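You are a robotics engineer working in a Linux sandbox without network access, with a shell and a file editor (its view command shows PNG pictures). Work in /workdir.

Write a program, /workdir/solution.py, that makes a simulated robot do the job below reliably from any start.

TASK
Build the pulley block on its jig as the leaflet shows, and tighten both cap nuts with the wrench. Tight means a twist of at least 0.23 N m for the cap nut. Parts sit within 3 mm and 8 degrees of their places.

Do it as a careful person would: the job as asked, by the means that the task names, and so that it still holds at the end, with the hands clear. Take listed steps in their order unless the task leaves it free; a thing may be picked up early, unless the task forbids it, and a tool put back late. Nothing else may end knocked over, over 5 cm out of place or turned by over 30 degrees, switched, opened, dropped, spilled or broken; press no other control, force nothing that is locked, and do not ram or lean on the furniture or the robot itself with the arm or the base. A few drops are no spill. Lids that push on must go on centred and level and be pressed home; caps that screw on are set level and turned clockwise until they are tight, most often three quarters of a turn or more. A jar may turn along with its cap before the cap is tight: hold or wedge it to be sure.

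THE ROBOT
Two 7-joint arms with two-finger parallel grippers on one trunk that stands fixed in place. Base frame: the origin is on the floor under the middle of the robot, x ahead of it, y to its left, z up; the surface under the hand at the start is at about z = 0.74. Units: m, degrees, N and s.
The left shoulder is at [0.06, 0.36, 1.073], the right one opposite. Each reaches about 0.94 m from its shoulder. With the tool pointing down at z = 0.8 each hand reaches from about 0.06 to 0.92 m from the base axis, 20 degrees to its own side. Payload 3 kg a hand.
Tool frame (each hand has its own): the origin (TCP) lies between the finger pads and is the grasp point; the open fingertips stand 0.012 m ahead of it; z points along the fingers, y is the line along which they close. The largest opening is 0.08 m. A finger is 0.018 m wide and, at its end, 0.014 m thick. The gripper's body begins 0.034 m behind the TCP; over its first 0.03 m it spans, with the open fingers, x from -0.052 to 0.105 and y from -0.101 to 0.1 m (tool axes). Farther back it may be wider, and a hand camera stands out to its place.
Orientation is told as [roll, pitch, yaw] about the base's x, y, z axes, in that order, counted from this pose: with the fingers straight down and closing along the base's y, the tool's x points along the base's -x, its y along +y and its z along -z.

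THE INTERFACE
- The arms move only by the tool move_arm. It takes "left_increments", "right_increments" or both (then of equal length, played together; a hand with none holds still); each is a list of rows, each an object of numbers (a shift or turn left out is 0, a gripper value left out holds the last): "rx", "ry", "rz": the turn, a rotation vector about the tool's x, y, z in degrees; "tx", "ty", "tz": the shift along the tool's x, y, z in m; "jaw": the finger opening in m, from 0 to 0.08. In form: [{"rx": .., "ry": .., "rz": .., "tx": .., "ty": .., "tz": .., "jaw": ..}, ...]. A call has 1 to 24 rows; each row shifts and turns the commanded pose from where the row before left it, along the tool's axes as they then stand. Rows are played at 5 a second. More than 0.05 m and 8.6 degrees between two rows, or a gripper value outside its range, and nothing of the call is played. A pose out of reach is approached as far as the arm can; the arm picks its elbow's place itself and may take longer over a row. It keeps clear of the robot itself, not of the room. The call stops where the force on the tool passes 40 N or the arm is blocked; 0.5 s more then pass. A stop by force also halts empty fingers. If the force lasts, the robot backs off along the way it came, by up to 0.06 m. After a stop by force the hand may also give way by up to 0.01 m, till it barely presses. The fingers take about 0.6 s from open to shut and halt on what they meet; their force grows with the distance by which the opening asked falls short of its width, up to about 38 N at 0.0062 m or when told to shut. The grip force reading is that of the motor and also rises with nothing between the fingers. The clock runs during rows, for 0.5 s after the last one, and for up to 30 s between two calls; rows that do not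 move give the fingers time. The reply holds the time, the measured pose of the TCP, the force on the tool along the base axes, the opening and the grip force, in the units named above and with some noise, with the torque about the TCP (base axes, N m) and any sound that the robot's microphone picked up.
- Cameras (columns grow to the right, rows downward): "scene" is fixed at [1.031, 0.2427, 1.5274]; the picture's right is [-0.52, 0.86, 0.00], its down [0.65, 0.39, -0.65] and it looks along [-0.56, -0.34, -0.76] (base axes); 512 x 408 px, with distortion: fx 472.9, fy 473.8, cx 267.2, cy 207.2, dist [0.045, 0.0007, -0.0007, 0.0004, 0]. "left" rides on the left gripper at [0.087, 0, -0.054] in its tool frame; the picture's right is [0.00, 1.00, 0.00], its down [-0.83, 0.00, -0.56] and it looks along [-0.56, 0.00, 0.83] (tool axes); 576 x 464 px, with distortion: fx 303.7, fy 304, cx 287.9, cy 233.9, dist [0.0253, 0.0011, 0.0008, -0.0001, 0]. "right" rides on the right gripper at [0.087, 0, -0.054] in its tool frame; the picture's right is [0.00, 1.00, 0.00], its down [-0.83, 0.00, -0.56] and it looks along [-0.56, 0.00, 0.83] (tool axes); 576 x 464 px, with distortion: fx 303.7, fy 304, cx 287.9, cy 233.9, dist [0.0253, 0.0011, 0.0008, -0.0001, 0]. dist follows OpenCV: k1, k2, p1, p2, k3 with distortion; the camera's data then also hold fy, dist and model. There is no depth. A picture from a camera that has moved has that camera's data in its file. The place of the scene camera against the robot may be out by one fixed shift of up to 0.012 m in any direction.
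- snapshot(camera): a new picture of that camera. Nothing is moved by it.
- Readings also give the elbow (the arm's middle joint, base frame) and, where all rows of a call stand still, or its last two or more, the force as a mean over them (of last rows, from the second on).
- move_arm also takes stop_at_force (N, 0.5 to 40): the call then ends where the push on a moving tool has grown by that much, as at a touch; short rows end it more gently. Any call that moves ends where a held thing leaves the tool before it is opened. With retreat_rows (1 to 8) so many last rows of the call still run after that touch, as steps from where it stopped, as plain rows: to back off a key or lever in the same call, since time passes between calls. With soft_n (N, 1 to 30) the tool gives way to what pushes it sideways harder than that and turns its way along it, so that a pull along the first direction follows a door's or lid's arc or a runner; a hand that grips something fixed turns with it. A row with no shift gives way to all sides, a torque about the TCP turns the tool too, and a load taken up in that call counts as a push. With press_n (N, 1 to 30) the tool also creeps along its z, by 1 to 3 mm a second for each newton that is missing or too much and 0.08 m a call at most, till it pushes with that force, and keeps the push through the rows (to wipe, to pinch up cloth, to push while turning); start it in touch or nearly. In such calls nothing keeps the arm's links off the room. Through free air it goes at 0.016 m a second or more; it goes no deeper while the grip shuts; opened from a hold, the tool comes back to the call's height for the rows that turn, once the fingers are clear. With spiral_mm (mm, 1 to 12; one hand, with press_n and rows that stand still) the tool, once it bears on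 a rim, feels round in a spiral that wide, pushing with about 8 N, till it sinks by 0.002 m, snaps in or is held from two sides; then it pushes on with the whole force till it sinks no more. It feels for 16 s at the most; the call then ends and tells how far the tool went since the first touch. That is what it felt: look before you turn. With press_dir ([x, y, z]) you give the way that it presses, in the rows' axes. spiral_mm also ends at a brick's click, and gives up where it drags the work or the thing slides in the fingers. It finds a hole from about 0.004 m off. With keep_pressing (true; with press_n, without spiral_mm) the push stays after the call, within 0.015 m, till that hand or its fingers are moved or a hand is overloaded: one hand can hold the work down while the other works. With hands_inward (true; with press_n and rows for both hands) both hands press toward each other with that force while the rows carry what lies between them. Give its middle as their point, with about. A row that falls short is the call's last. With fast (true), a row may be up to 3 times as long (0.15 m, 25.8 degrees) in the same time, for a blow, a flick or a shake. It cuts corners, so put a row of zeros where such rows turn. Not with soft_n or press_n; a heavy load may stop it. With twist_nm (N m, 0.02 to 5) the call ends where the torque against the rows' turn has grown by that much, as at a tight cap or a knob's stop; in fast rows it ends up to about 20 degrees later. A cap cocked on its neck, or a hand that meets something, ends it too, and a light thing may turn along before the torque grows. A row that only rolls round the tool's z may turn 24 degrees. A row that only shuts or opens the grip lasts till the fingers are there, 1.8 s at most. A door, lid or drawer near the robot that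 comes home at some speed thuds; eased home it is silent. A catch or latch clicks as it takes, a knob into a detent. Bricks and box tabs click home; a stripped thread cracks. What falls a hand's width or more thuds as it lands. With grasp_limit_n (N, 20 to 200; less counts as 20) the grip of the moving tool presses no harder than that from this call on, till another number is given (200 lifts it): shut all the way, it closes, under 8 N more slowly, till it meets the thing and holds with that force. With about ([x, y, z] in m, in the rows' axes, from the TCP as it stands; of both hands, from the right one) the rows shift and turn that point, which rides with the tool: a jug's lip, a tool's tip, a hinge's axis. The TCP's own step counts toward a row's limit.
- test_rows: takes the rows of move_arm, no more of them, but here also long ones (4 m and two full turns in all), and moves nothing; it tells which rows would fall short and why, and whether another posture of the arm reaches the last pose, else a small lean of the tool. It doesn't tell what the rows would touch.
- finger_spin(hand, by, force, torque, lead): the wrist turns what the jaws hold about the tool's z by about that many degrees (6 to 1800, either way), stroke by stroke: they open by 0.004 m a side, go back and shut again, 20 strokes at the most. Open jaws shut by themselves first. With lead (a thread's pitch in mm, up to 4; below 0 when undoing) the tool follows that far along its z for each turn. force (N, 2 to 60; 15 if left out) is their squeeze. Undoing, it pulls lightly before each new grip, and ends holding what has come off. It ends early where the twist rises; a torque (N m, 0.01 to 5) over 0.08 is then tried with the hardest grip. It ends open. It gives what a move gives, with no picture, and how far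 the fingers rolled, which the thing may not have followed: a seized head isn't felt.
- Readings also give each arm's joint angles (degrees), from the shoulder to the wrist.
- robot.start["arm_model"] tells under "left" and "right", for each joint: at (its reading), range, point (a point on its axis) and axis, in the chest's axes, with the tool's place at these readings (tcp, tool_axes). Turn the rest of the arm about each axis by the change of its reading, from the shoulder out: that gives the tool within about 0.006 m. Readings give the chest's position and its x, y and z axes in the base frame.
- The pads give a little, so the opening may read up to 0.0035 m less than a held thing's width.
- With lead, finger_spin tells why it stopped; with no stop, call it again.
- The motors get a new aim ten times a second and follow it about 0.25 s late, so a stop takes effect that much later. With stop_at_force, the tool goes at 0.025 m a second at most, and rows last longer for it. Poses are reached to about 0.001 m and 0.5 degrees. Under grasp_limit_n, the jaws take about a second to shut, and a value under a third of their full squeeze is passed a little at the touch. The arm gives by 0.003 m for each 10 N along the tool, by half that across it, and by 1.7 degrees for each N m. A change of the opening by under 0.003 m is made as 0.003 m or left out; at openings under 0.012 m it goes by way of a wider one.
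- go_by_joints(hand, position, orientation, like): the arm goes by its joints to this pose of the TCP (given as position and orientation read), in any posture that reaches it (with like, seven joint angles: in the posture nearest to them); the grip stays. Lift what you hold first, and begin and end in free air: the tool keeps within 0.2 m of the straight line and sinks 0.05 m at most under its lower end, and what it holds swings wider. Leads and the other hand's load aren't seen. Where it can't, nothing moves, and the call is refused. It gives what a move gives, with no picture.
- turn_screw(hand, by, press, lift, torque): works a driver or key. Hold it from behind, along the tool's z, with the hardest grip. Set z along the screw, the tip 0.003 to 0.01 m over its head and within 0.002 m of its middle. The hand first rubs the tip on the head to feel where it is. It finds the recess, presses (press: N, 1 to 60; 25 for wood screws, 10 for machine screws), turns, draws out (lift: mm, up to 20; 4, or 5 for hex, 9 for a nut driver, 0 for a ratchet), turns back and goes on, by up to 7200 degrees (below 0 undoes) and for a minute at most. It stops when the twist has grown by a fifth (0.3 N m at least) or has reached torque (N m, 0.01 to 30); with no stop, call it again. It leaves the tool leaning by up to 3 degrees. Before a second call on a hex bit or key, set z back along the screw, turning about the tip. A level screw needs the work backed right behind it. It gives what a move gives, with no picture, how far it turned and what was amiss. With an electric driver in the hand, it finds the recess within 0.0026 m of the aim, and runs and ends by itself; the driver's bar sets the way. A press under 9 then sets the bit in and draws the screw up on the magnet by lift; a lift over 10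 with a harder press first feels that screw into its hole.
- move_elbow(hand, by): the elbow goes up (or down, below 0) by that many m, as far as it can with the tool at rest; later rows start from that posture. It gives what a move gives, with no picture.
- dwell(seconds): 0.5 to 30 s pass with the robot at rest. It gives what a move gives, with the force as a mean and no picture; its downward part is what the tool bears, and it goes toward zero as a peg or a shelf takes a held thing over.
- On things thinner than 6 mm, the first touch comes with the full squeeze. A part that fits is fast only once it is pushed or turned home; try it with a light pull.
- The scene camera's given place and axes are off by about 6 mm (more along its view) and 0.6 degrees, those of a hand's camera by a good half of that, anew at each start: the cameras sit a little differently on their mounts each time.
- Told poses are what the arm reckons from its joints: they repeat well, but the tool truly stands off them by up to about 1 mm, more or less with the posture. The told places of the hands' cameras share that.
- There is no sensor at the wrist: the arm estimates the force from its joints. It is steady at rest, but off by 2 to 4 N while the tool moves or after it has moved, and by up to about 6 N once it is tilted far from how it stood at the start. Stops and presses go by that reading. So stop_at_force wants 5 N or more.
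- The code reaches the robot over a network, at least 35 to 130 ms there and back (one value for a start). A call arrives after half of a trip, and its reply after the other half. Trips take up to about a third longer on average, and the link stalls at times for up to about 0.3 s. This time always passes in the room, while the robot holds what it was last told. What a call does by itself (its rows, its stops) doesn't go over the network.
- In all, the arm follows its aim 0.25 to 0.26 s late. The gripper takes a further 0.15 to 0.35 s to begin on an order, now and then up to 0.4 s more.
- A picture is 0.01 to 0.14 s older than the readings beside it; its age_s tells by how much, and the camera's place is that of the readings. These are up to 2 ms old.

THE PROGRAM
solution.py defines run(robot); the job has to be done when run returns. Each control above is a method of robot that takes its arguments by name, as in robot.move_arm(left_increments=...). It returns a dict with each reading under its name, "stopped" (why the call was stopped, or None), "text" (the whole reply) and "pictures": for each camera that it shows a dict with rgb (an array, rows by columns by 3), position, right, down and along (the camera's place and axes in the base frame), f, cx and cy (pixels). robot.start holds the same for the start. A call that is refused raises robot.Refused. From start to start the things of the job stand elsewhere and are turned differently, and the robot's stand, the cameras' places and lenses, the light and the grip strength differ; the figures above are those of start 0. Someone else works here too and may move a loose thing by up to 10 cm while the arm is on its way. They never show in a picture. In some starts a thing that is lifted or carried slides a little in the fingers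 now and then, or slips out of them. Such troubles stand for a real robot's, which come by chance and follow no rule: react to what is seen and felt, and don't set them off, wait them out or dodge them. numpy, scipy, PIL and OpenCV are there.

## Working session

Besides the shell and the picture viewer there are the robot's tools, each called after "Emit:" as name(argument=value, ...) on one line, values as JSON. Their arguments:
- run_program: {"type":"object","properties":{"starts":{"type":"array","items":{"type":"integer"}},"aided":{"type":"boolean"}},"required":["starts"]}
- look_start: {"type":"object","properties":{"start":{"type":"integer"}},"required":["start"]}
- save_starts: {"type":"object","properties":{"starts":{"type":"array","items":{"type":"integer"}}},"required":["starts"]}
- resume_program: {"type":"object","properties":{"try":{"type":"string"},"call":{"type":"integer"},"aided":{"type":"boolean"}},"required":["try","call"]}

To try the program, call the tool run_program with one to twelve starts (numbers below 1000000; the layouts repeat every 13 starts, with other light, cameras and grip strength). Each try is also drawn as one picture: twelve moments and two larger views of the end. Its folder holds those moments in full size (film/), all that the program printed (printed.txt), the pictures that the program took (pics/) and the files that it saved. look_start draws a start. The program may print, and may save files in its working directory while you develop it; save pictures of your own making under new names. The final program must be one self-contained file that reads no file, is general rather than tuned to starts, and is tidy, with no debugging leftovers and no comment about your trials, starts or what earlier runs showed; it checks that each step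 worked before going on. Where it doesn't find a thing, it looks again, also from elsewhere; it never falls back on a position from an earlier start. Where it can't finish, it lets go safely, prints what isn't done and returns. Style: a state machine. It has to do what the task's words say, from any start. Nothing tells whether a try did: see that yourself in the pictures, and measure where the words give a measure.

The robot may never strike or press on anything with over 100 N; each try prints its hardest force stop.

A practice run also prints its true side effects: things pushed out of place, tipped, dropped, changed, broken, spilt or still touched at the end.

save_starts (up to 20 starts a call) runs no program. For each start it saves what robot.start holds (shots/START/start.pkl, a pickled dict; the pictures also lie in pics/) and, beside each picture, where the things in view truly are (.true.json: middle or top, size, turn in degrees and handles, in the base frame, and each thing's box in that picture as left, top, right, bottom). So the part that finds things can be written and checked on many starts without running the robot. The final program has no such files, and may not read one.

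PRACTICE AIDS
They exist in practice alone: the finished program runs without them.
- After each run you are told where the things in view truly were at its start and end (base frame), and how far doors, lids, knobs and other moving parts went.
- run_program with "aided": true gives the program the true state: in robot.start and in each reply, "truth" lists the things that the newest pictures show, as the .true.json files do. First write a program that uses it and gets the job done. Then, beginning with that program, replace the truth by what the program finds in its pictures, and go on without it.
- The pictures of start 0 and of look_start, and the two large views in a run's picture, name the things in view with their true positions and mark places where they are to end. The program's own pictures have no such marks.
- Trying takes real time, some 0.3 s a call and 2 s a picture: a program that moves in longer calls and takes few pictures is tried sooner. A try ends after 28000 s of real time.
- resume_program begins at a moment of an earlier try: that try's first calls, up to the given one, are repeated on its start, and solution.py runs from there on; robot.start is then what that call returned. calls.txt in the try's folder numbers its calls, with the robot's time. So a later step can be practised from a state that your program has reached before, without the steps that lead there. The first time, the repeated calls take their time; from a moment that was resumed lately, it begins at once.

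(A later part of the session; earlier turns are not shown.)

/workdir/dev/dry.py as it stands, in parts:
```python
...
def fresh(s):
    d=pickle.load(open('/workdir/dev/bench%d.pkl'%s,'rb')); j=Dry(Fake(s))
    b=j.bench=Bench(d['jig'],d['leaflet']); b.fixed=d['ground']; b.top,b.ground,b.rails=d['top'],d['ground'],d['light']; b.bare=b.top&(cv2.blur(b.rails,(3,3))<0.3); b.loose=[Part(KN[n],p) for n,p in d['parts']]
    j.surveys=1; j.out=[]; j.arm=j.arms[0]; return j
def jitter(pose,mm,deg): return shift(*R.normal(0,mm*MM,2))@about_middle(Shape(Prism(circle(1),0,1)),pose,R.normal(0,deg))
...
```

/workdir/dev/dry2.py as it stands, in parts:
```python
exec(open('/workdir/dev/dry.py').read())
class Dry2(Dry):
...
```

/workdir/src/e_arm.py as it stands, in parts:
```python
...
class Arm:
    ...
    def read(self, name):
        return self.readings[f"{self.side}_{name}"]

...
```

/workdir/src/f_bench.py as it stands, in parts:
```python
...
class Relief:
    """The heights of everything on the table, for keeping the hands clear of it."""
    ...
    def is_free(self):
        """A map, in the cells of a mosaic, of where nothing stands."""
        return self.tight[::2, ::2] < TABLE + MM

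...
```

```bash
cd /workdir && python - <<'E'
s=open('dev/dry.py').read()
s=s.replace("    j.surveys=1; j.out=[]","    b.bare&=Relief(0*b.ground,[p.body for p in b.loose if p.kind.rises]).is_free()\n    j.surveys=1; j.out=[]")
open('dev/dry.py','w').write(s)
E
(OMP_NUM_THREADS=1 timeout 570 python dev/dry.py 0 1 2 3 4 5 6 > /tmp/d1.txt 2>&1 &  OMP_NUM_THREADS=1 timeout 570 python dev/dry.py 7 8 9 10 11 12 > /tmp/d2.txt 2>&1; wait); cat /tmp/d1.txt /tmp/d2.txt | sed 's/^\([0-9]*\) .*| \(ench.*\)/\1 \2/' | cut -c1-330; python -m pyflakes --version 2>/dev/null
```

```text
0 ench l8 c1.9x112 LAY(566,59,y0,t0) ench r0 c2.8x72 fit c0.0 y-179 s48 fit c0.0 y46 s48 back t21 +1 OK 30s
1 ench r8 c4.2x72 fit c0.4 y177 s48 fit c0.4 y33 s48 back t5 +0 OK 22s
2 ench l0 c1.5x72 fit c0.0 y-141 s48 fit c0.1 y25 s48 back t0 +0 OK 34s
3 llar l0 c0.8 LAY(540,120,y75,t0) SURVEY! eeve l0 c0.0 | eave l0 c1.4 | disc l15 c2.3 | eave l0 c0.4 | llar l0 c1.8 | hook l0 c2.1 | llar l0 c0.8 | late r0 c4.5 |  nut l0 c2.4 LAY(594,150,y149,t90)  nut l38 c5.5 | SURVEY! SURVEY! SURVEY! SURVEY! SURVEY! SURVEY! SURVEY! SURVEY! SURVEY! SURVEY! SURVEY! SURVEY! SURVEY! SURVEY! LEF
4 ench r11 c2.3x112 LAY(573,105,y-45,t0) ench r0 c2.4x72 fit c0.9 y168 s42 fit c0.0 y-173 s48 back t14 +0 OK 45s
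5 ench r8 c3.4x72 fit c0.4 y145 s48 fit c0.4 y29 s48 back t6 +0 OK 28s
6 ench r11 c2.8x92 LAY(525,186,y-135,t0) ench r0 c1.5x72 fit c0.0 y-162 s48 fit c0.0 y145 s48 back t14 +0 OK 32s
7 ench r15 c2.7x72 LAY(473,-39,y180,t0) ench r0 c2.5x72 fit c0.0 y140 s48 fit c0.0 y15 s48 back t15 +0 OK 60s
8 ench r18 c4.3x72 LAY(733,40,y180,t0) ench r0 c2.7x72 fit c0.0 y167 s48 fit c0.0 y8 s48 back t22 +1 OK 53s
9 ench r8 c4.1x72 fit c0.4 y150 s48 fit c0.4 y37 s48 back t5 +0 OK 38s
10 ench r0 c6.8x72 fit c0.0 y147 s48 LAY(550,36,y165,t0) ench l15 c10.0x60 fit c1.0 y33 s48 back t0 +0 OK 68s
11 ench r0 c3.8x72 fit c0.9 y171 s42 fit c0.1 y-160 s48 back t5 +0 OK 22s
12 ench l10 c3.2x72 LAY(759,213,y-90,t0) ench l0 c2.5x72 fit c0.1 y-174 s48 fit c0.0 y13 s48 back t11 +0 OK 19s
```

```bash
cd /workdir && cat src/[a-z]_*.py > solution.py && python -m py_compile solution.py && wc -l solution.py && awk 'length>110' solution.py | wc -l && grep -n "open(\|pickle\|truth\|LOG\|print(" solution.py; python - <<'E'
import ast,re
s=open('/workdir/solution.py').read(); t=ast.parse(s)
names=set()
for n in ast.walk(t):
    if isinstance(n,(ast.FunctionDef,ast.ClassDef)): names.add(n.name)
for n in t.body:
    if isinstance(n,ast.Assign):
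        names|={x.id for tg in n.targets for x in ast.walk(tg) if isinstance(x,ast.Name)}
    if isinstance(n,(ast.Import,ast.ImportFrom)): names|={a.asname or a.name for a in n.names}
print('used once only:',[n for n in names if len(re.findall(r'\b%s\b'%n,s))<2])
E
md5sum solution.py
```

```text
2393 solution.py
0
818:        stencils = footprint(shape, rest)
848:def footprint(shape, rest):
1895:                print(f"{self.steps[0].text}: {trouble}")
2385:                print(f"While leaving off: {trouble}")
2387:            print(f"Not done: {step.text}")
2389:            print("The pulley block is built and both nuts are tight.")
used once only: ['choose', 'recover', 'spin', 'lift_off', 'stage', 'carry', 'check', 'tighten', 'inspect', 'drag', 'pick', 'put_back', 'on_level', 'prepare']
10a94c08ba4f511fdd670f06b014c81e  solution.py
```

Emit:
run_program(starts=[2002,2003,2004,2005,2006])

```text
start 2002: the program ran to its end; ended at 1674 s after 567 calls; force stops 0; side effects: none; picture: runs/044_start2002/film.png
truly, at the start (base frame, m): long axle sleeve middle [0.744, -0.045, 0.758], turned -119.0 degrees; nylon sheave middle [0.797, -0.117, 0.748], turned 146.0 degrees; short collar middle [0.448, -0.115, 0.746], turned 88.0 degrees; nylon sheave middle [0.747, 0.024, 0.748], turned -42.0 degrees; short collar middle [0.54, -0.184, 0.746], turned -81.0 degrees; divider disc middle [0.451, 0.032, 0.751], turned -180.0 degrees; cheek plate middle [0.34, 0.035, 0.752], turned 180.0 degrees; lifting hook middle [0.577, 0.025, 0.747], turned 79.0 degrees; cap nut middle [0.505, 0.093, 0.748], turned -44.0 degrees; cap nut middle [0.832, -0.033, 0.748], turned 145.0 degrees; leaflet middle [0.606, -0.341, 0.873], turned 175.0 degrees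; ignition lead boot middle [0.565, -0.563, 0.747], turned 180.0 degrees; ignition lead boot middle [0.625, -0.563, 0.747], turned 180.0 degrees; wrench middle [0.385, -0.19, 0.755], turned -180.0 degrees
truly, at the end (base frame, m): nylon sheave middle [0.676, -0.13, 0.772], turned -35.0 degrees; nylon sheave middle [0.676, -0.131, 0.792], turned -57.0 degrees; short collar middle [0.604, -0.13, 0.77], turned -172.0 degrees; divider disc middle [0.676, -0.131, 0.782], turned -30.0 degrees; cheek plate middle [0.64, -0.131, 0.803], turned 0.0 degrees; lifting hook middle [0.566, -0.128, 0.782], turned -179.0 degrees; cap nut middle [0.604, -0.13, 0.815], turned 58.0 degrees; cap nut middle [0.676, -0.13, 0.815], turned 36.0 degrees
the hook on its stud: stopped in row 9 (right hand): the held thing left the tool; the commanded pose is now the measured one
a cap nut over the sheaves: the cap nut did not come up
tightening the nut over the hook: stopped in row 21 (left hand): the held thing left the tool; the commanded pose is now the measured one
The pulley block is built and both nuts are tight.

start 2003: the program ran to its end; ended at 1541 s after 532 calls; force stops 0; side effects: none; picture: runs/044_start2003/film.png
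truly, at the start (base frame, m): long axle sleeve middle [0.875, -0.053, 0.758], turned -159.0 degrees; nylon sheave middle [0.749, 0.01, 0.748], turned -25.0 degrees; short collar middle [0.545, -0.227, 0.746], turned 81.0 degrees; nylon sheave middle [0.627, -0.055, 0.748], turned 159.0 degrees; short collar middle [0.675, -0.233, 0.746], turned -40.0 degrees; divider disc middle [0.502, 0.0, 0.748], turned 175.0 degrees; cheek plate middle [0.34, 0.035, 0.752], turned 180.0 degrees; lifting hook middle [0.414, -0.098, 0.747], turned -162.0 degrees; cap nut middle [0.547, 0.092, 0.748], turned -121.0 degrees; cap nut middle [0.572, 0.044, 0.748], turned -176.0 degrees; leaflet middle [0.506, -0.37, 0.873], turned -177.0 degrees; wrench middle [0.385, -0.19, 0.755], turned -180.0 degrees
truly, at the end (base frame, m): nylon sheave middle [0.676, -0.13, 0.792], turned -115.0 degrees; nylon sheave middle [0.676, -0.13, 0.772], turned -21.0 degrees; short collar middle [0.604, -0.13, 0.77], turned -116.0 degrees; divider disc middle [0.676, -0.13, 0.782], turned 40.0 degrees; cheek plate middle [0.64, -0.13, 0.803], turned -1.0 degrees; lifting hook middle [0.566, -0.128, 0.782], turned -179.0 degrees; cap nut middle [0.604, -0.13, 0.815], turned 77.0 degrees; cap nut middle [0.676, -0.13, 0.815], turned 35.0 degrees; leaflet middle [0.506, -0.37, 0.873], turned -177.0 degrees
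the second collar on its stud: the collar did not come up
The pulley block is built and both nuts are tight.

start 2004: the program ran to its end; ended at 1910 s after 684 calls; force stops 0; side effects: none; picture: runs/044_start2004/film.png
truly, at the start (base frame, m): long axle sleeve middle [0.884, 0.157, 0.758], turned -106.0 degrees; nylon sheave middle [0.854, -0.052, 0.748], turned 88.0 degrees; short collar middle [0.802, 0.072, 0.746], turned 101.0 degrees; nylon sheave middle [0.697, 0.101, 0.748], turned -105.0 degrees; short collar middle [0.662, 0.18, 0.746], turned -130.0 degrees; divider disc middle [0.477, 0.042, 0.741], turned -172.0 degrees; cheek plate middle [0.34, 0.135, 0.752], turned 180.0 degrees; lifting hook middle [0.293, 0.019, 0.747], turned -105.0 degrees; cap nut middle [0.369, -0.024, 0.748], turned -24.0 degrees; cap nut middle [0.541, 0.17, 0.748], turned -88.0 degrees; leaflet middle [0.507, -0.271, 0.873], turned -174.0 degrees; wrench middle [0.385, -0.09, 0.755], turned -180.0 degrees
truly, at the end (base frame, m): nylon sheave middle [0.676, -0.031, 0.792], turned -138.0 degrees; short collar middle [0.604, -0.03, 0.77], turned -35.0 degrees; nylon sheave middle [0.676, -0.03, 0.772], turned 67.0 degrees; divider disc middle [0.677, -0.03, 0.782], turned 106.0 degrees; cheek plate middle [0.64, -0.03, 0.803], turned -1.0 degrees; lifting hook middle [0.566, -0.027, 0.782], turned 180.0 degrees; cap nut middle [0.604, -0.03, 0.815], turned 68.0 degrees; cap nut middle [0.676, -0.03, 0.815], turned 88.0 degrees
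the disc on the sleeve: the disc did not come up
a cap nut over the hook: stopped in row 11 (right hand): the held thing left the tool; the commanded pose is now the measured one
a cap nut over the hook: stopped in row 12 (left hand): the held thing left the tool; the commanded pose is now the measured one
a cap nut over the hook: stopped in row 5 (left hand): the held thing left the tool; the commanded pose is now the measured one
The pulley block is built and both nuts are tight.

start 2005: the program ran to its end; ended at 1963 s after 698 calls; force stops 2, the hardest at 40 N; side effects: none; picture: runs/044_start2005/film.png
truly, at the start (base frame, m): long axle sleeve middle [0.722, 0.214, 0.758], turned 71.0 degrees; nylon sheave middle [0.592, 0.149, 0.748], turned -110.0 degrees; short collar middle [0.586, -0.047, 0.746], turned -149.0 degrees; nylon sheave middle [0.831, 0.2, 0.748], turned 38.0 degrees; short collar middle [0.566, 0.223, 0.746], turned -124.0 degrees; divider disc middle [0.416, 0.146, 0.748], turned 180.0 degrees; cheek plate middle [0.263, 0.148, 0.749], turned -179.0 degrees; lifting hook middle [0.429, 0.053, 0.747], turned 0.0 degrees; cap nut middle [0.753, 0.027, 0.748], turned 13.0 degrees; cap nut middle [0.848, -0.003, 0.748], turned 90.0 degrees; leaflet middle [0.429, -0.204, 0.873], turned -174.0 degrees; ignition lead boot middle [0.515, -0.413, 0.747], turned 180.0 degrees; wrench middle [0.335, -0.04, 0.755], turned -180.0 degrees
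truly, at the end (base frame, m): long axle sleeve middle [0.626, 0.02, 0.782], turned -63.0 degrees; nylon sheave middle [0.626, 0.021, 0.772], turned 71.0 degrees; short collar middle [0.554, 0.02, 0.77], turned 125.0 degrees; nylon sheave middle [0.627, 0.021, 0.792], turned -135.0 degrees; short collar middle [0.554, 0.02, 0.796], turned 55.0 degrees; divider disc middle [0.626, 0.02, 0.782], turned 69.0 degrees; cheek plate middle [0.471, -0.061, 0.742], turned 180.0 degrees; lifting hook middle [0.516, 0.022, 0.78], turned -179.0 degrees; cap nut middle [0.753, 0.027, 0.748], turned 13.0 degrees; cap nut middle [0.32, 0.06, 0.749], turned -90.0 degrees
the second sheave on the sleeve: stopped in row 10 (left hand): the held thing left the tool; the commanded pose is now the measured one
the cheek plate on both studs: stopped in row 21 (right hand): the held thing left the tool; the commanded pose is now the measured one
Not done: the cheek plate on both studs
Not done: a cap nut over the sheaves
Not done: a cap nut over the hook
Not done: tightening the nut over the hook
Not done: tightening the nut over the sheaves
Not done: the wrench back in its place

start 2006: the program ran to its end; ended at 1688 s after 586 calls; force stops 0; side effects: none; picture: runs/044_start2006/film.png
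truly, at the start (base frame, m): long axle sleeve middle [0.804, -0.213, 0.758], turned 37.0 degrees; nylon sheave middle [0.693, -0.075, 0.748], turned -41.0 degrees; short collar middle [0.641, -0.191, 0.746], turned -6.0 degrees; nylon sheave middle [0.579, -0.208, 0.748], turned 175.0 degrees; short collar middle [0.626, -0.115, 0.746], turned 174.0 degrees; divider disc middle [0.699, -0.297, 0.741], turned -68.0 degrees; cheek plate middle [0.615, -0.41, 0.752], turned -90.0 degrees; lifting hook middle [0.759, -0.423, 0.747], turned 107.0 degrees; cap nut middle [0.745, 0.162, 0.748], turned -106.0 degrees; cap nut middle [0.64, 0.147, 0.748], turned 94.0 degrees; blue dripper middle [0.6, 0.22, 0.754], turned -90.0 degrees; red dripper middle [0.68, 0.17, 0.754], turned -90.0 degrees; wrench middle [0.84, -0.365, 0.755], turned -90.0 degrees; yellow dripper middle [0.6, 0.34, 0.754], turned -90.0 degrees; blanking cap middle [0.68, 0.29, 0.75], turned -90.0 degrees
truly, at the end (base frame, m): nylon sheave middle [0.78, -0.074, 0.772], turned -131.0 degrees; nylon sheave middle [0.78, -0.074, 0.792], turned 85.0 degrees; short collar middle [0.78, -0.146, 0.77], turned 48.0 degrees; divider disc middle [0.779, -0.074, 0.782], turned -113.0 degrees; cheek plate middle [0.78, -0.11, 0.803], turned -91.0 degrees; lifting hook middle [0.778, -0.184, 0.782], turned -89.0 degrees; cap nut middle [0.78, -0.074, 0.815], turned 68.0 degrees; cap nut middle [0.78, -0.146, 0.815], turned -98.0 degrees
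the first collar on its stud: stopped in row 10 (right hand): the held thing left the tool; the commanded pose is now the measured one
The pulley block is built and both nuts are tight.
```

```bash
cd /workdir && ls runs/044_start2005 && cat runs/044_start2005/printed.txt | tail -40 && ls runs/044_start2005/pics | wc -l && tail -60 runs/044_start2005/calls.txt | cut -c1-220
```

```text
calls.txt
film
film.png
pics
printed.txt
solution.py
the second sheave on the sleeve: stopped in row 10 (left hand): the held thing left the tool; the commanded pose is now the measured one
the cheek plate on both studs: stopped in row 21 (right hand): the held thing left the tool; the commanded pose is now the measured one
Not done: the cheek plate on both studs
Not done: a cap nut over the sheaves
Not done: a cap nut over the hook
Not done: tightening the nut over the hook
Not done: tightening the nut over the sheaves
Not done: the wrench back in its place
476
639 1756.6 s snapshot
640 1759.5 s move_arm
641 1759.5 s snapshot
642 1762.9 s move_arm
643 1762.9 s snapshot
644 1765.8 s move_arm
645 1765.9 s snapshot
646 1793.3 s move_arm
647 1793.4 s snapshot
648 1797.9 s move_arm
649 1798.0 s snapshot
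650 1802.9 s move_arm
651 1802.9 s snapshot
652 1813.0 s move_arm
653 1815.2 s move_arm
654 1817.8 s move_arm
655 1819.5 s move_arm
656 1824.9 s move_arm
657 1825.0 s snapshot
658 1829.1 s move_arm
659 1829.2 s snapshot
660 1832.9 s move_arm
661 1833.0 s snapshot
662 1837.1 s move_arm
663 1837.2 s snapshot
664 1850.4 s move_arm
665 1853.0 s move_arm
666 1853.0 s snapshot
667 1857.6 s move_arm
668 1857.7 s snapshot
669 1863.0 s move_arm
670 1863.1 s snapshot
671 1878.8 s move_arm
672 1880.8 s move_arm
673 1883.3 s move_arm
674 1885.0 s move_arm
675 1889.0 s move_arm
676 1889.0 s snapshot
677 1892.4 s move_arm
678 1892.5 s snapshot
679 1895.8 s move_arm
680 1895.9 s snapshot
681 1899.2 s move_arm
682 1899.3 s snapshot
683 1902.4 s move_arm
684 1902.5 s snapshot
685 1905.4 s move_arm
686 1905.5 s snapshot
687 1908.9 s move_arm
688 1908.9 s snapshot
689 1912.1 s move_arm
690 1912.1 s snapshot
691 1943.9 s move_arm
692 1944.0 s snapshot
693 1948.5 s move_arm
694 1948.5 s snapshot
695 1953.5 s move_arm
696 1953.5 s snapshot
697 1961.3 s move_arm
698 1963.1 s move_arm
```

```bash
cd /workdir && wc -l src/*.py && cat src/h_job.py
```

```text
   298 src/a_geometry.py
   205 src/b_shapes.py
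   235 src/c_vision.py
   430 src/d_finding.py
   290 src/e_arm.py
   132 src/f_bench.py
   204 src/g_plan.py
   599 src/h_job.py
  2393 total


# ---------------------------------------------------------------------------
# The job, as a state machine
# ---------------------------------------------------------------------------

class State(Enum):
    PREPARE = auto()    # find the jig, and how the cameras sit on the hands
    SURVEY = auto()     # map the table and find the parts
    SEARCH = auto()     # look for a part that has fallen
    CHOOSE = auto()     # decide which part comes next
    PLAN = auto()       # decide how to take it
    INSPECT = auto()    # look at it closely
    DRAG = auto()       # draw it out of a place where it cannot be gripped
    PICK = auto()
    CARRY = auto()      # decide where it can go with the grip as it is
    STAGE = auto()      # lay it on bare wood, to take it anew
    MOUNT = auto()      # put it on its stud
    CHECK = auto()      # see that it sits there
    SPIN = auto()       # run a nut down with the fingers
    FIT = auto()        # put the wrench on a nut
    TIGHTEN = auto()
    LIFT_OFF = auto()   # take the wrench off the nut
    PUT_BACK = auto()   # lay the wrench where it was
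    RECOVER = auto()    # get clear after a move that was hindered
    FINISH = auto()


@dataclass(frozen=True)
class Step:
    text: str
    kind: Kind
    state: State        # what is done once the part is in the hand
    stud: int = 0       # -1: the stud for the sheaves, 1: the one for the hook, 0: both
    height: float = 0   # of the part's underside above the table
    leeway: float = 0   # how far above that it may be let go, to slide down the stud or the sleeve


STEPS = (
    Step("the sleeve on its stud", sleeve, State.MOUNT, -1, 23.5 * MM, 28 * MM),
    Step("the first sheave on the sleeve", sheave, State.MOUNT, -1, 23.5 * MM, 28 * MM),
    Step("the disc on the sleeve", disc, State.MOUNT, -1, 40.5 * MM, 11.5 * MM),
    Step("the second sheave on the sleeve", sheave, State.MOUNT, -1, 43.5 * MM, 8.5 * MM),
    Step("the first collar on its stud", collar, State.MOUNT, 1, 23.5 * MM, 35 * MM),
    Step("the hook on its stud", hook, State.MOUNT, 1, 35.5 * MM, 16.5 * MM),
    Step("the second collar on its stud", collar, State.MOUNT, 1, 48.5 * MM, 15 * MM),
    Step("the cheek plate on both studs", plate, State.MOUNT, 0, 61 * MM, 4 * MM),
    Step("a cap nut over the sheaves", nut, State.MOUNT, -1, 64.5 * MM, MM),
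    Step("a cap nut over the hook", nut, State.MOUNT, 1, 64.5 * MM, MM),
    Step("tightening the nut over the hook", wrench, State.FIT, 1, 72.5 * MM, 0.5 * MM),
    Step("tightening the nut over the sheaves", wrench, State.FIT, -1, 72.5 * MM, 0.5 * MM),
    Step("the wrench back in its place", wrench, State.PUT_BACK, leeway=3 * MM))

THREAD = 9 * MM         # a nut that is not yet screwed on stands this much over its seat
TORQUE = 0.7            # N m: well over what is asked, as the reading is coarse
SWING = 48              # degrees: the longest stroke of the wrench
MOST_TRIES = {State.CHOOSE: 60, State.PLAN: 60, State.CARRY: 60, State.LIFT_OFF: 60,
              State.INSPECT: 30, State.FIT: 30}     # within one step; 14 for the other states
SURVEY_SPOTS = ([(x, -0.02) for x in (0.3, 0.12, -0.06, -0.24)]
                + [(x, -0.19) for x in (-0.24, -0.06, 0.12, 0.3)])      # in the jig's frame


def rocking(start, end, reach, angle, rows=20):
    """Small poses that go from one height to another, swaying to all sides and turning to and fro.

    The wrench's ring has hardly any play: moved straight, it catches on a nut and jams there.
    """
    return [shift(z=height) @ turn(z=30 * (row // 2)) @ shift(reach * (-1) ** row)
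            @ turn(z=angle * np.sin(0.9 * row) - 30 * (row // 2))
            for row, height in enumerate(np.linspace(start, end, rows))] + [shift(z=end)]


class Job:
    """Each state has a method of its name, which does the work and returns the next state."""

    def __init__(self, robot):
        self.robot = robot
        self.troubles = Hindered, robot.Refused, ValueError, cv2.error
        readings = dict(robot.start)
        self.arms = [Arm(robot, side, readings) for side in ("left", "right")]
        self.arm = self.bench = None    # the arm that is at work; the other one waits at home
        self.state, self.steps, self.tries = State.PREPARE, list(STEPS), Counter()
        self.part = self.way = None     # the part that is dealt with, and how it is taken
        self.end = None                 # how it is set down
        self.hold = None                # the tool's pose in that part's frame, while it is held
        self.inspected = self.clearing = self.tight = False
        self.surveys = 0
        self.balks = 0                  # how often in a row the hand did not get hold of the part
        self.hindered = None            # the state that could not go on
        self.handled = []               # the parts that a hand has been at, where they were last
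        self.dismissed = []             # the places of false sightings
        self.failed = []                # the tool's poses in which this step did not work
        self.nuts, self.wrench_home = {}, None

    def run(self):
        while self.state is not State.FINISH and self.tries[self.state] < MOST_TRIES.get(self.state, 14):
            self.tries[self.state] += 1
            try:
                self.state = getattr(self, self.state.name.lower())()
            except self.troubles as trouble:
                print(f"{self.steps[0].text}: {trouble}")
                self.hindered, self.state = self.state, State.RECOVER
        self.finish()

    # -- helpers --------------------------------------------------------------

    def use(self, arm):
        if self.arm not in (None, arm):
            self.arm.travel(self.arm.home, self.bench.relief())
        if self.arm is not arm:
            arm.swing_elbow(-ASIDE, arm.home[2, 3])     # so that it comes up as the arm reaches out
        self.arm = arm
        if arm.jig is not None:
            self.bench.move_jig(arm.jig)

    def travel(self, goal, jaw=None):
        load = (np.zeros((0, 3)) if self.hold is None
                else apply(inverse(self.hold), self.part.kind.shape.hull))
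        self.arm.travel(goal, self.bench.relief(), load, jaw)

    def look_at(self, point, distance, yaw, pitch, arms=None, jaw=WIDE_OPEN):
        """A view of a point from whichever of the arms gets it best; None if none gets one."""
        relief = self.bench.relief()
        options = [(*viewpoint(arm, point, distance, relief, yaw, pitch), arm) for arm in arms or self.arms]
        tool, cost, arm = min(options, key=lambda entry: entry[1] + 2 * (entry[2] is not self.arm))
        if not np.isfinite(cost):
            return None
        self.use(arm)
        try:
            self.travel(tool, jaw)
        except FellShort:
            return None
        return arm.look()

    def look_around(self, point, distance, yaws, arms=None):
        views = list(filter(None, (self.look_at(point, distance, yaw, 10, arms) for yaw in yaws)))
        if not views:
            raise Hindered("neither hand gets a view of the part")
        return views

    def missing(self):
        """One kind for each part that is still needed and not known to lie anywhere."""
        due = Counter([step.kind for step in self.steps if step.state is State.MOUNT] + [wrench])
        return list((due - Counter(part.kind for part in self.bench.loose)).elements())

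    def lost_part(self):
        """Of the kinds that are missing, the part that a hand was at last. Or None."""
        return next((part for part in reversed(self.handled) if part.kind in self.missing()), None)

    def lose(self):
        """Forgets where the part is, and tells how to look for it."""
        part, self.part = self.part, None
        self.bench.remove(part)
        near_jig = part is self.lost_part() and apart(part.pose, self.bench.jig) < 0.12
        return State.SEARCH if near_jig else State.SURVEY

    def mistrust(self, tool):
        """The cost of a pose for being like those that did not work."""
        return 3 * sum(is_near(tool, other, 8 * MM, 18) for other in self.failed)

    def seat(self, step):
        return self.bench.jig @ shift(step.stud * STUD_SPAN, 0, step.height)

    def target(self, step):
        if step.state is State.PUT_BACK:
            home = self.part.pose if self.wrench_home is None else self.wrench_home
            return Target(np.array([home @ turn(x=roll) for roll in ROLLS]), step.leeway)
        if step.state is State.FIT:
            ring = shift(*self.seat(step)[:3, 3]) @ turn(z=heading(self.nuts[step.stud].pose[:, 0]))
            handle = WRENCH.hull[WRENCH.hull[:, 0] > 0.025]
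            return Target(ring @ wrench.twins, step.leeway, True, SWING, handle)
        seat = shift(z=THREAD * (step.kind is nut)) @ self.seat(step)
        return Target(seat @ step.kind.twins, step.leeway, True)

    def targets(self, step):
        """Where the part of this step is to go, one place after the other."""
        return [self.target(step) for step in (self.steps if step.kind is wrench else [step])]

    def last_step(self, kind):
        """The last of the steps that mount this kind, and the bench as it will be before it."""
        index = max(k for k, step in enumerate(self.steps) if step.kind is kind)
        return self.steps[index], self.bench.with_mounted(
            [Part(step.kind, self.seat(step)) for step in self.steps[:index]])

    def is_hemmed_in(self, part):
        """Whether the block, as it grows, would make a part hard to take."""
        if part.kind is wrench:
            return False
        later = picks(self.arms, part, self.last_step(part.kind)[1], False)
        if len(later) < 6:
            return True
        return (apart(part.pose, self.bench.jig) < 0.16
                and later[0].cost > picks(self.arms, part, self.bench, False)[0].cost + 1)

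    def hover(self, tool, opening):
        """How far above this pose the hand is well clear of the part."""
        top = apply(self.part.pose, self.part.kind.shape.hull)[:, 2].max()
        return max(top + 12 * MM - apply(tool, hand_points(opening))[:, 2].min(), 0)

    def is_holding(self):
        return -self.way.grip.give < self.arm.opening - self.way.grip.width < 2.5 * MM

    def see_hold(self, screens=(), view=None, finder=find_in_hand):
        """Finds how the part lies in the fingers. Returns how far it has moved in them."""
        kind, before = self.part.kind, self.hold
        if not self.is_holding():
            raise Hindered(f"the {kind.name} has left the fingers")
        hold, share = finder(view or self.arm.look(), kind, before, screens)
        if share < 0.25:
            self.way.firm = False
            return np.inf
        self.hold = hold
        return np.linalg.norm(apply(inverse(hold), kind.shape.hull)
                              - apply(inverse(before), kind.shape.hull), axis=1).max()

    def placings(self, target):
        return placings(self.arm, self.hold, self.way.grip, target, self.bench.relief())

    def layings(self, bench):
        """The ways to lay the held part on bare wood, from as low as the hand gets."""
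        ends = self.placings(Target(bench.free_poses(self.part.kind, self.arms), 30 * MM))
        lowest = min((end.lift for end in ends), default=0)
        return [end for end in ends if end.lift < max(lowest + 3 * MM, 10 * MM)]

    def let_go(self):
        self.part.pose = self.arm.tool @ inverse(self.hold)
        self.hold = None
        self.arm.set_jaw(self.way.grip.opening)
        self.arm.rise(25 * MM)

    def lay_down(self, pose):
        def above():
            tool = pose @ self.hold
            lift = self.bench.relief().lift(tool[None], hand_points(self.arm.opening))[0]
            return shift(z=max(lift, 0) + 15 * MM) @ tool

        self.travel(above())
        self.see_hold()
        self.arm.settle(above())
        self.arm.feel((pose @ self.hold)[2, 3] - 1.5 * MM)
        self.let_go()
        self.part.pose, self.part.fallen, self.inspected = pose, False, False
        self.bench.loose.append(self.part)

    def step_done(self):
        self.steps.pop(0)
        self.tries.clear()
        self.failed.clear()
        return State.FINISH if not self.steps else State.CHOOSE if self.hold is None else State.CARRY

    # -- states ---------------------------------------------------------------

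    def prepare(self):
        for arm in self.arms:
            raised = shift(z=arm.home[2, 3] - arm.tool[2, 3]) @ arm.tool
            arm.follow(paced([arm.tool, raised]))
            arm.follow(paced(arm.route(arm.home)))
        self.arm = None
        picture = self.robot.snapshot(camera="scene")["pictures"]["scene"]
        views = [View(picture, told_camera(picture))]
        jig = find_jig(views) if self.tries[State.PREPARE] % 2 else None
        if jig is None:
            for arm in self.arms:
                arm.follow(paced(arm.route(shift(0.25, -0.6 * arm.home[1, 3]) @ arm.home @ turn(y=-20))))
                views.append(arm.look())
                arm.follow(paced(arm.route(arm.home)))
            jig = find_jig(views[1:])
        if jig is None:
            return State.PREPARE
        leaflet = find_leaflet(Mosaic(views, [(JIG, jig)]), jig)
        self.bench = Bench(jig, jig @ shift(y=0.1) if leaflet is None else leaflet)
        for arm in self.arms:
            views = [self.look_at(apply(self.bench.jig, 0.03 * UP), 0.19, yaw, 0, [arm], jaw)
                     for yaw, jaw in ((-45, 0.08), (5, 0.055), (55, 0.035), (105, 0.08))]
            views = list(filter(None, views))
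            if len(views) >= 3:
                mount, jig, share = calibrate(views, self.bench.jig)
                if share > 0.6:
                    arm.mount, arm.jig, arm.wood = mount, jig, wood_hue(views)
                    self.use(arm)
        if all(arm.jig is not None for arm in self.arms):
            return State.SURVEY
        if self.tries[State.PREPARE] < 3:
            return State.PREPARE
        self.arms = [arm for arm in self.arms if arm.jig is not None]
        return State.SURVEY if self.arms else State.FINISH

    def survey(self):
        yaw, offset = ((10, 0), (80, 0.06), (-45, -0.06))[self.surveys % 3]
        self.surveys += 1
        views = [self.look_at(apply(self.bench.jig, [x + offset, y, 0]), 0.27, yaw, 15)
                 for x, y in SURVEY_SPOTS]
        allowed = np.min([arm.chain.stretch(Mosaic.GRID) for arm in self.arms], axis=0) < 0.97
        for place in self.dismissed:
            allowed &= np.linalg.norm(Mosaic.GRID - place[:2], axis=-1) > 0.012
        self.bench.loose = [part for part in self.bench.loose if part.fallen]
        self.bench.update(list(filter(None, views)), self.missing(), allowed)
        return State.SEARCH if self.lost_part() and self.tries[State.SEARCH] < 10 else State.CHOOSE

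    def search(self):
        lost, step = self.lost_part(), self.steps[0]
        aside = CHANCE.normal(0, 0.04, 2) * (self.tries[State.SEARCH] > 1)
        guess = Part(lost.kind, shift(*aside, TABLE + 0.03 - lost.middle[2]) @ lost.pose)
        views = self.look_around(guess.middle, 0.19 + 0.5 * lost.kind.reach, (-60, 10, 80, 150))
        part = self.bench.find_fallen(views, guess, 0.06)
        if part is None:
            return State.SURVEY
        self.part = part
        if part.kind is step.kind and step.state is State.MOUNT:
            seat = max(self.target(step).poses, key=lambda seat: np.sum((seat * part.pose)[:3, :3]))
            if np.linalg.norm(Part(part.kind, seat).middle - part.middle) < 3 * MM:
                return self.leave_on(seat)
        self.bench.loose.append(part)
        return State.CHOOSE

    def choose(self):
        self.part = None
        parts = sorted((part for part in self.bench.loose if part.kind is self.steps[0].kind),
                       key=lambda part: apart(part.pose, self.bench.jig))
        if not parts:
            self.dismissed.clear()
            return State.SURVEY
        at_outset = self.steps[0] is STEPS[0] and self.tries[State.CHOOSE] < 8
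        hemmed_in = [part for part in self.bench.loose if at_outset and self.is_hemmed_in(part)]
        self.part, self.clearing, self.inspected = (hemmed_in + parts)[0], bool(hemmed_in), False
        return State.PLAN

    def plan(self):
        part, targets = self.part, self.targets(self.steps[0])

        def ranked(firm):
            ways = picks(self.arms, part, self.bench, firm)
            for way in ways:
                way.cost += 0.7 * (way.arm is not self.arm) + self.mistrust(way.tool)
            return sorted(ways, key=lambda way: way.cost)

        direct = not self.clearing and direct_pick(ranked(targets[0].firm), part, targets,
                                                   self.bench.relief(without=part))
        self.way = direct or next(iter(ranked(False)), None)
        if not self.inspected:
            return State.INSPECT
        on_table = apply(part.pose, part.kind.shape.hull)[:, 2].min() < TABLE + 3 * MM
        return State.DRAG if self.way is None or (on_table and self.balks >= 2) else State.PICK

    def inspect(self):
        part, bench = self.part, self.bench
        views = self.look_around(part.middle, 0.14 + 0.6 * part.kind.reach, (-60, 30, 120),
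                                 self.way and [self.way.arm])
        found = bench.find_again(views, part)
        if found is None:
            if not (part.fallen or part in self.handled):
                self.dismissed.append(part.middle)
            return self.lose()
        part.pose, self.inspected = found.pose, True
        bench.update_around(part, views)
        if self.steps[0].state is State.PUT_BACK and is_near(part.pose, self.wrench_home, 0.025, 15):
            return self.step_done()
        return State.PLAN

    def drag(self):
        part, self.balks = self.part, 0
        plan = best_drag(self.arms, part, self.bench)
        if plan is None:
            return self.lose()
        arm, tool, way = plan
        self.use(arm)
        self.handled.append(part)
        self.travel(shift(z=self.hover(tool, 0.0)) @ tool, 0.0)
        arm.feel(tool[2, 3] - 3 * MM)
        part.pose = shift(*way) @ part.pose
        arm.slide(shift(*way) @ arm.tool, 5 * MM, press_n=TOUCH_N, press_dir=list(-arm.tool[2, :3]))
        arm.rise(30 * MM)
        return self.lose()

    def pick(self):
        part, kind, way, arm = self.part, self.part.kind, self.way, self.way.arm
        self.use(arm)
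        self.handled.append(part)
        hover = self.hover(way.tool, way.grip.opening)
        self.travel(shift(z=hover) @ way.tool, way.grip.opening)
        pose, share = refine([arm.look()], kind, part.pose, self.bench.bodies(without=part), 3 * MM, 3)
        if share < 0.75 * kind.share or apart(pose, part.pose) > 4 * MM:
            self.failed.append(way.tool)
            return State.INSPECT
        arm.settle(shift(z=hover) @ way.tool)
        if arm.feel(way.tool[2, 3] - 0.5 * MM, 4 * MM) > 5 * MM:
            raise Hindered(f"the hand met something on its way down to the {kind.name}")
        arm.set_jaw(0)
        hold = inverse(part.pose) @ arm.tool
        offset = apply(inverse(arm.tool), (part.pose @ way.grip.frame)[:3, 3])[1]
        on_nut = kind is wrench and any(apart(part.pose, cap.pose) < 4 * MM for cap in self.nuts.values())
        if not (self.is_holding() and (on_nut or arm.rise(12 * MM, pace=4 * MM, stop_at_force=15))):
            raise Hindered(f"the {kind.name} did not come up")
        self.hold, self.balks = hold @ shift(y=offset), 0
        self.bench.remove(part)
        if kind is wrench and self.wrench_home is None:
            self.wrench_home = part.pose
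        self.see_hold()
        return State.LIFT_OFF if on_nut else State.CARRY

    def carry(self):
        target = self.target(self.steps[0])
        slipped = np.linalg.norm(step_between(self.way.tool, self.part.pose @ self.hold)[3:])
        firm = self.way.firm and slipped < 14 and camera_gap(self.arm, self.part.kind, self.hold) > 0.026
        ends = not self.clearing and (firm or not target.firm) and self.placings(target)
        if not ends:
            return State.STAGE
        self.end = min(ends, key=lambda end: end.cost + self.mistrust(end.pose @ self.hold))
        return self.steps[0].state

    def stage(self):
        step, bench = self.last_step(self.part.kind) if self.clearing else (self.steps[0], self.bench)
        ends = self.layings(bench)
        if not ends:
            return State.STAGE
        self.lay_down(stopover(ends, self.arms, self.part, self.targets(step), bench))
        return State.CHOOSE if self.clearing else State.PLAN

    def mount(self):
        arm, seat = self.arm, self.end.pose
        over = shift(z=TABLE + STUD_TOP + 5 * MM - seat[2, 3]) @ seat
        self.travel(over @ self.hold)
        if self.see_hold() > 3 * MM:
            return State.CARRY
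        arm.settle(over @ self.hold)
        height = (seat @ self.hold)[2, 3] + self.end.lift + (0 if self.part.kind is nut else 1.5 * MM)
        if arm.feel(height) > 3 * MM:
            arm.play([{}] * 3, press_n=8, spiral_mm=3, press_dir=list(-arm.tool[2, :3]))
            arm.feel(height)
        if arm.tool[2, 3] - height > 3 * MM or self.see_hold(self.bench.assembly()) > 3 * MM:
            arm.rise((over @ self.hold)[2, 3] - arm.tool[2, 3] + 5 * MM)
            return State.STAGE if self.tries[State.MOUNT] % 3 == 0 else State.CARRY
        self.let_go()
        return self.leave_on(seat)

    def leave_on(self, seat):
        self.part.pose = seat
        self.bench.mounted.append(self.part)
        return State.CHECK

    def see_on_stud(self, seat):
        """Looks at the part that was mounted last. False if it doesn't show on its stud."""
        part, views = self.part, []
        for yaw in (0, 110, -70):
            views += filter(None, [self.look_at(apply(seat, part.kind.centre), 0.14 + 0.5 * part.kind.reach,
                                                yaw, 0)])
            if len(views) >= 2:
                pose, share = find_on_stud(views, part.kind, seat, self.bench.assembly(without=part))
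                if share > 0.6 * part.kind.share:
                    part.pose = pose
                    return True
        return False

    def check(self):
        part, seat = self.part, self.part.pose
        seen = self.see_on_stud(seat)
        miss = step_between(seat, part.pose)
        if seen and abs(miss[2]) < 3 * MM and (part.kind is not hook or abs(miss[5]) < 4):
            return State.SPIN if part.kind is nut else self.step_done()
        if not seen:
            return self.lose()
        self.bench.remove(part)
        self.bench.loose.append(part)
        self.inspected = part.fallen = True
        return State.PLAN

    def spin(self):
        part, seat = self.part, self.seat(self.steps[0])
        tools = shift(*seat[:2, 3], part.pose[2, 3] + 14.5 * MM) @ twins(15) @ DOWN
        relief = self.bench.relief()
        costs = np.array([awkwardness(arm, tools, relief, 0.04) + (arm is not self.arm)
                          + abs(arm.chain.wrist_roll(tools) + 45) / 200 for arm in self.arms])
        which, yaw = np.unravel_index(costs.argmin(), costs.shape)
        self.use(self.arms[which])
        arm, tool = self.arm, tools[yaw]
        tool[:2, 3] = self.seat(self.steps[0])[:2, 3]
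        self.travel(shift(z=25 * MM) @ tool, 0.03)
        arm.settle(shift(z=25 * MM) @ tool)
        arm.feel(tool[2, 3])
        stops = 0
        for _ in range(9):
            stopped = arm.call("finger_spin", hand=arm.side, by=1200, force=15, torque=0.07, lead=1.5)
            stops = stops + 1 if stopped and arm.readings["fingers rolled"] < 45 else 0
            if stops == 2:
                break
        arm.rise(30 * MM)
        seat = self.seat(self.steps[0])
        if not self.see_on_stud(seat):
            return self.lose()
        if part.pose[2, 3] - seat[2, 3] > 2.5 * MM:
            return State.SPIN
        part.pose = shift(*seat[:3, 3]) @ turn(z=heading(part.pose[:, 0]))
        self.nuts[self.steps[0].stud] = part
        return self.step_done()

    def ring_height(self):
        """How far the wrench's ring is seen above its place on the nut; inf if it is not over it."""
        seen = np.isfinite(self.see_hold(self.bench.assembly(), finder=find_pivoted))
        miss = (self.arm.tool @ inverse(self.hold) - self.seat(self.steps[0]))[:3, 3]
        return miss[2] if seen and np.linalg.norm(miss[:2]) < 2 * MM else np.inf

    def fit(self):
        arm, part, ring = self.arm, self.nuts[self.steps[0].stud], self.end.pose
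        self.travel(shift(z=22 * MM) @ ring @ self.hold)
        view = arm.look()
        if self.see_hold(view=view) > 3 * MM:
            return State.CARRY
        pose = find_through_ring(view, part.pose, view.tool @ inverse(self.hold))
        miss = wrap(heading(pose[:, 0]) - heading(ring[:, 0]), 60)
        part.pose = part.pose @ turn(z=wrap(heading(pose[:, 0]) - heading(part.pose[:, 0])))
        if abs(miss) > 6:
            return State.CARRY
        ring = shift(*pose[:2, 3], ring[2, 3]) @ turn(z=heading(ring[:, 0]) + miss)
        arm.settle(shift(z=15 * MM) @ ring @ self.hold)
        for start, end, reach, deep_enough in ((12.8, 8.8, 0.9, 12), (8, 0.5, 0.3, 4)):
            arm.follow([ring @ sway @ self.hold for sway in rocking(start * MM, end * MM, reach * MM, 2)])
            if self.ring_height() > deep_enough * MM:
                return State.LIFT_OFF
        return State.TIGHTEN

    def tighten(self):
        arm, part = self.arm, self.nuts[self.steps[0].stud]
        axis = shift(*(arm.tool @ inverse(self.hold))[:3, 3])

        def twist():
            lever = arm.tool[:3, 3] - axis[:3, 3]
            return arm.read("ft_torque")[2] + np.cross(lever, arm.read("wrist_force"))[2]

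        def swing(angle):
            return arm.slide(axis @ turn(z=angle) @ inverse(axis) @ arm.tool)

        start, first, twists = heading(arm.tool[:, 1]), twist(), [0.0]
        while (min(twists[-2:]) < TORQUE and wrap(start - heading(arm.tool[:, 1])) < self.end.swing - 1
               and swing(-3)):
            twists.append(twist() - first)
        self.tight = min(twists[-2:]) >= TORQUE and self.ring_height() < 5 * MM
        part.pose = part.pose @ turn(z=wrap(heading(arm.tool[:, 1]) - start))
        swing(2 + 2 * np.clip(twists[-1], 0, 1.5))
        return State.LIFT_OFF

    def lift_off(self):
        arm = self.arm
        pose = arm.tool @ inverse(self.hold)
        ring = shift(*pose[:3, 3]) @ turn(z=heading(pose[:, 0]))
        arm.follow([ring @ sway @ self.hold for sway in rocking(0, 6 * MM, 0.5 * MM, 1.5)])
        if self.ring_height() < 15 * MM:
            return State.LIFT_OFF
        arm.rise(12 * MM, pace=4 * MM)
        self.see_hold()
        tight, self.tight = self.tight, False
        return self.step_done() if tight else State.CARRY

    def put_back(self):
        self.lay_down(self.end.pose)
        return State.INSPECT

    def recover(self):
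        if self.arm is None:
            return State.PREPARE
        if self.hold is not None and self.is_holding():
            self.failed += [self.end.pose @ self.hold] if self.end else []
            self.arm.rise(20 * MM)
            return State.CARRY
        if self.hold is not None:
            self.part.pose, self.hold = self.arm.tool @ inverse(self.hold), None
        self.arm.set_jaw(self.arm.opening + 9 * MM)
        self.arm.rise(40 * MM)
        if self.hindered is State.PICK:
            self.failed.append(self.way.tool)
            self.balks += 1
        if self.hindered in (State.PREPARE, State.CHECK, State.SPIN):
            return self.hindered
        return self.lose() if self.part else State.SURVEY

    def set_aside(self):
        """Lays what is still held on bare wood."""
        for end in self.layings(self.bench)[:1]:
            self.lay_down(end.pose)

    def go_home(self):
        if self.hold is not None:
            self.let_go()
        self.travel(self.arm.home)

    def finish(self):
        for action, is_due in ((self.set_aside, self.hold is not None), (self.go_home, self.arm)):
            try:
                if is_due:
                    action()
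            except self.troubles as trouble:
                print(f"While leaving off: {trouble}")
        for step in self.steps:
            print(f"Not done: {step.text}")
        if not self.steps:
            print("The pulley block is built and both nuts are tight.")


def run(robot):
    Job(robot).run()
```

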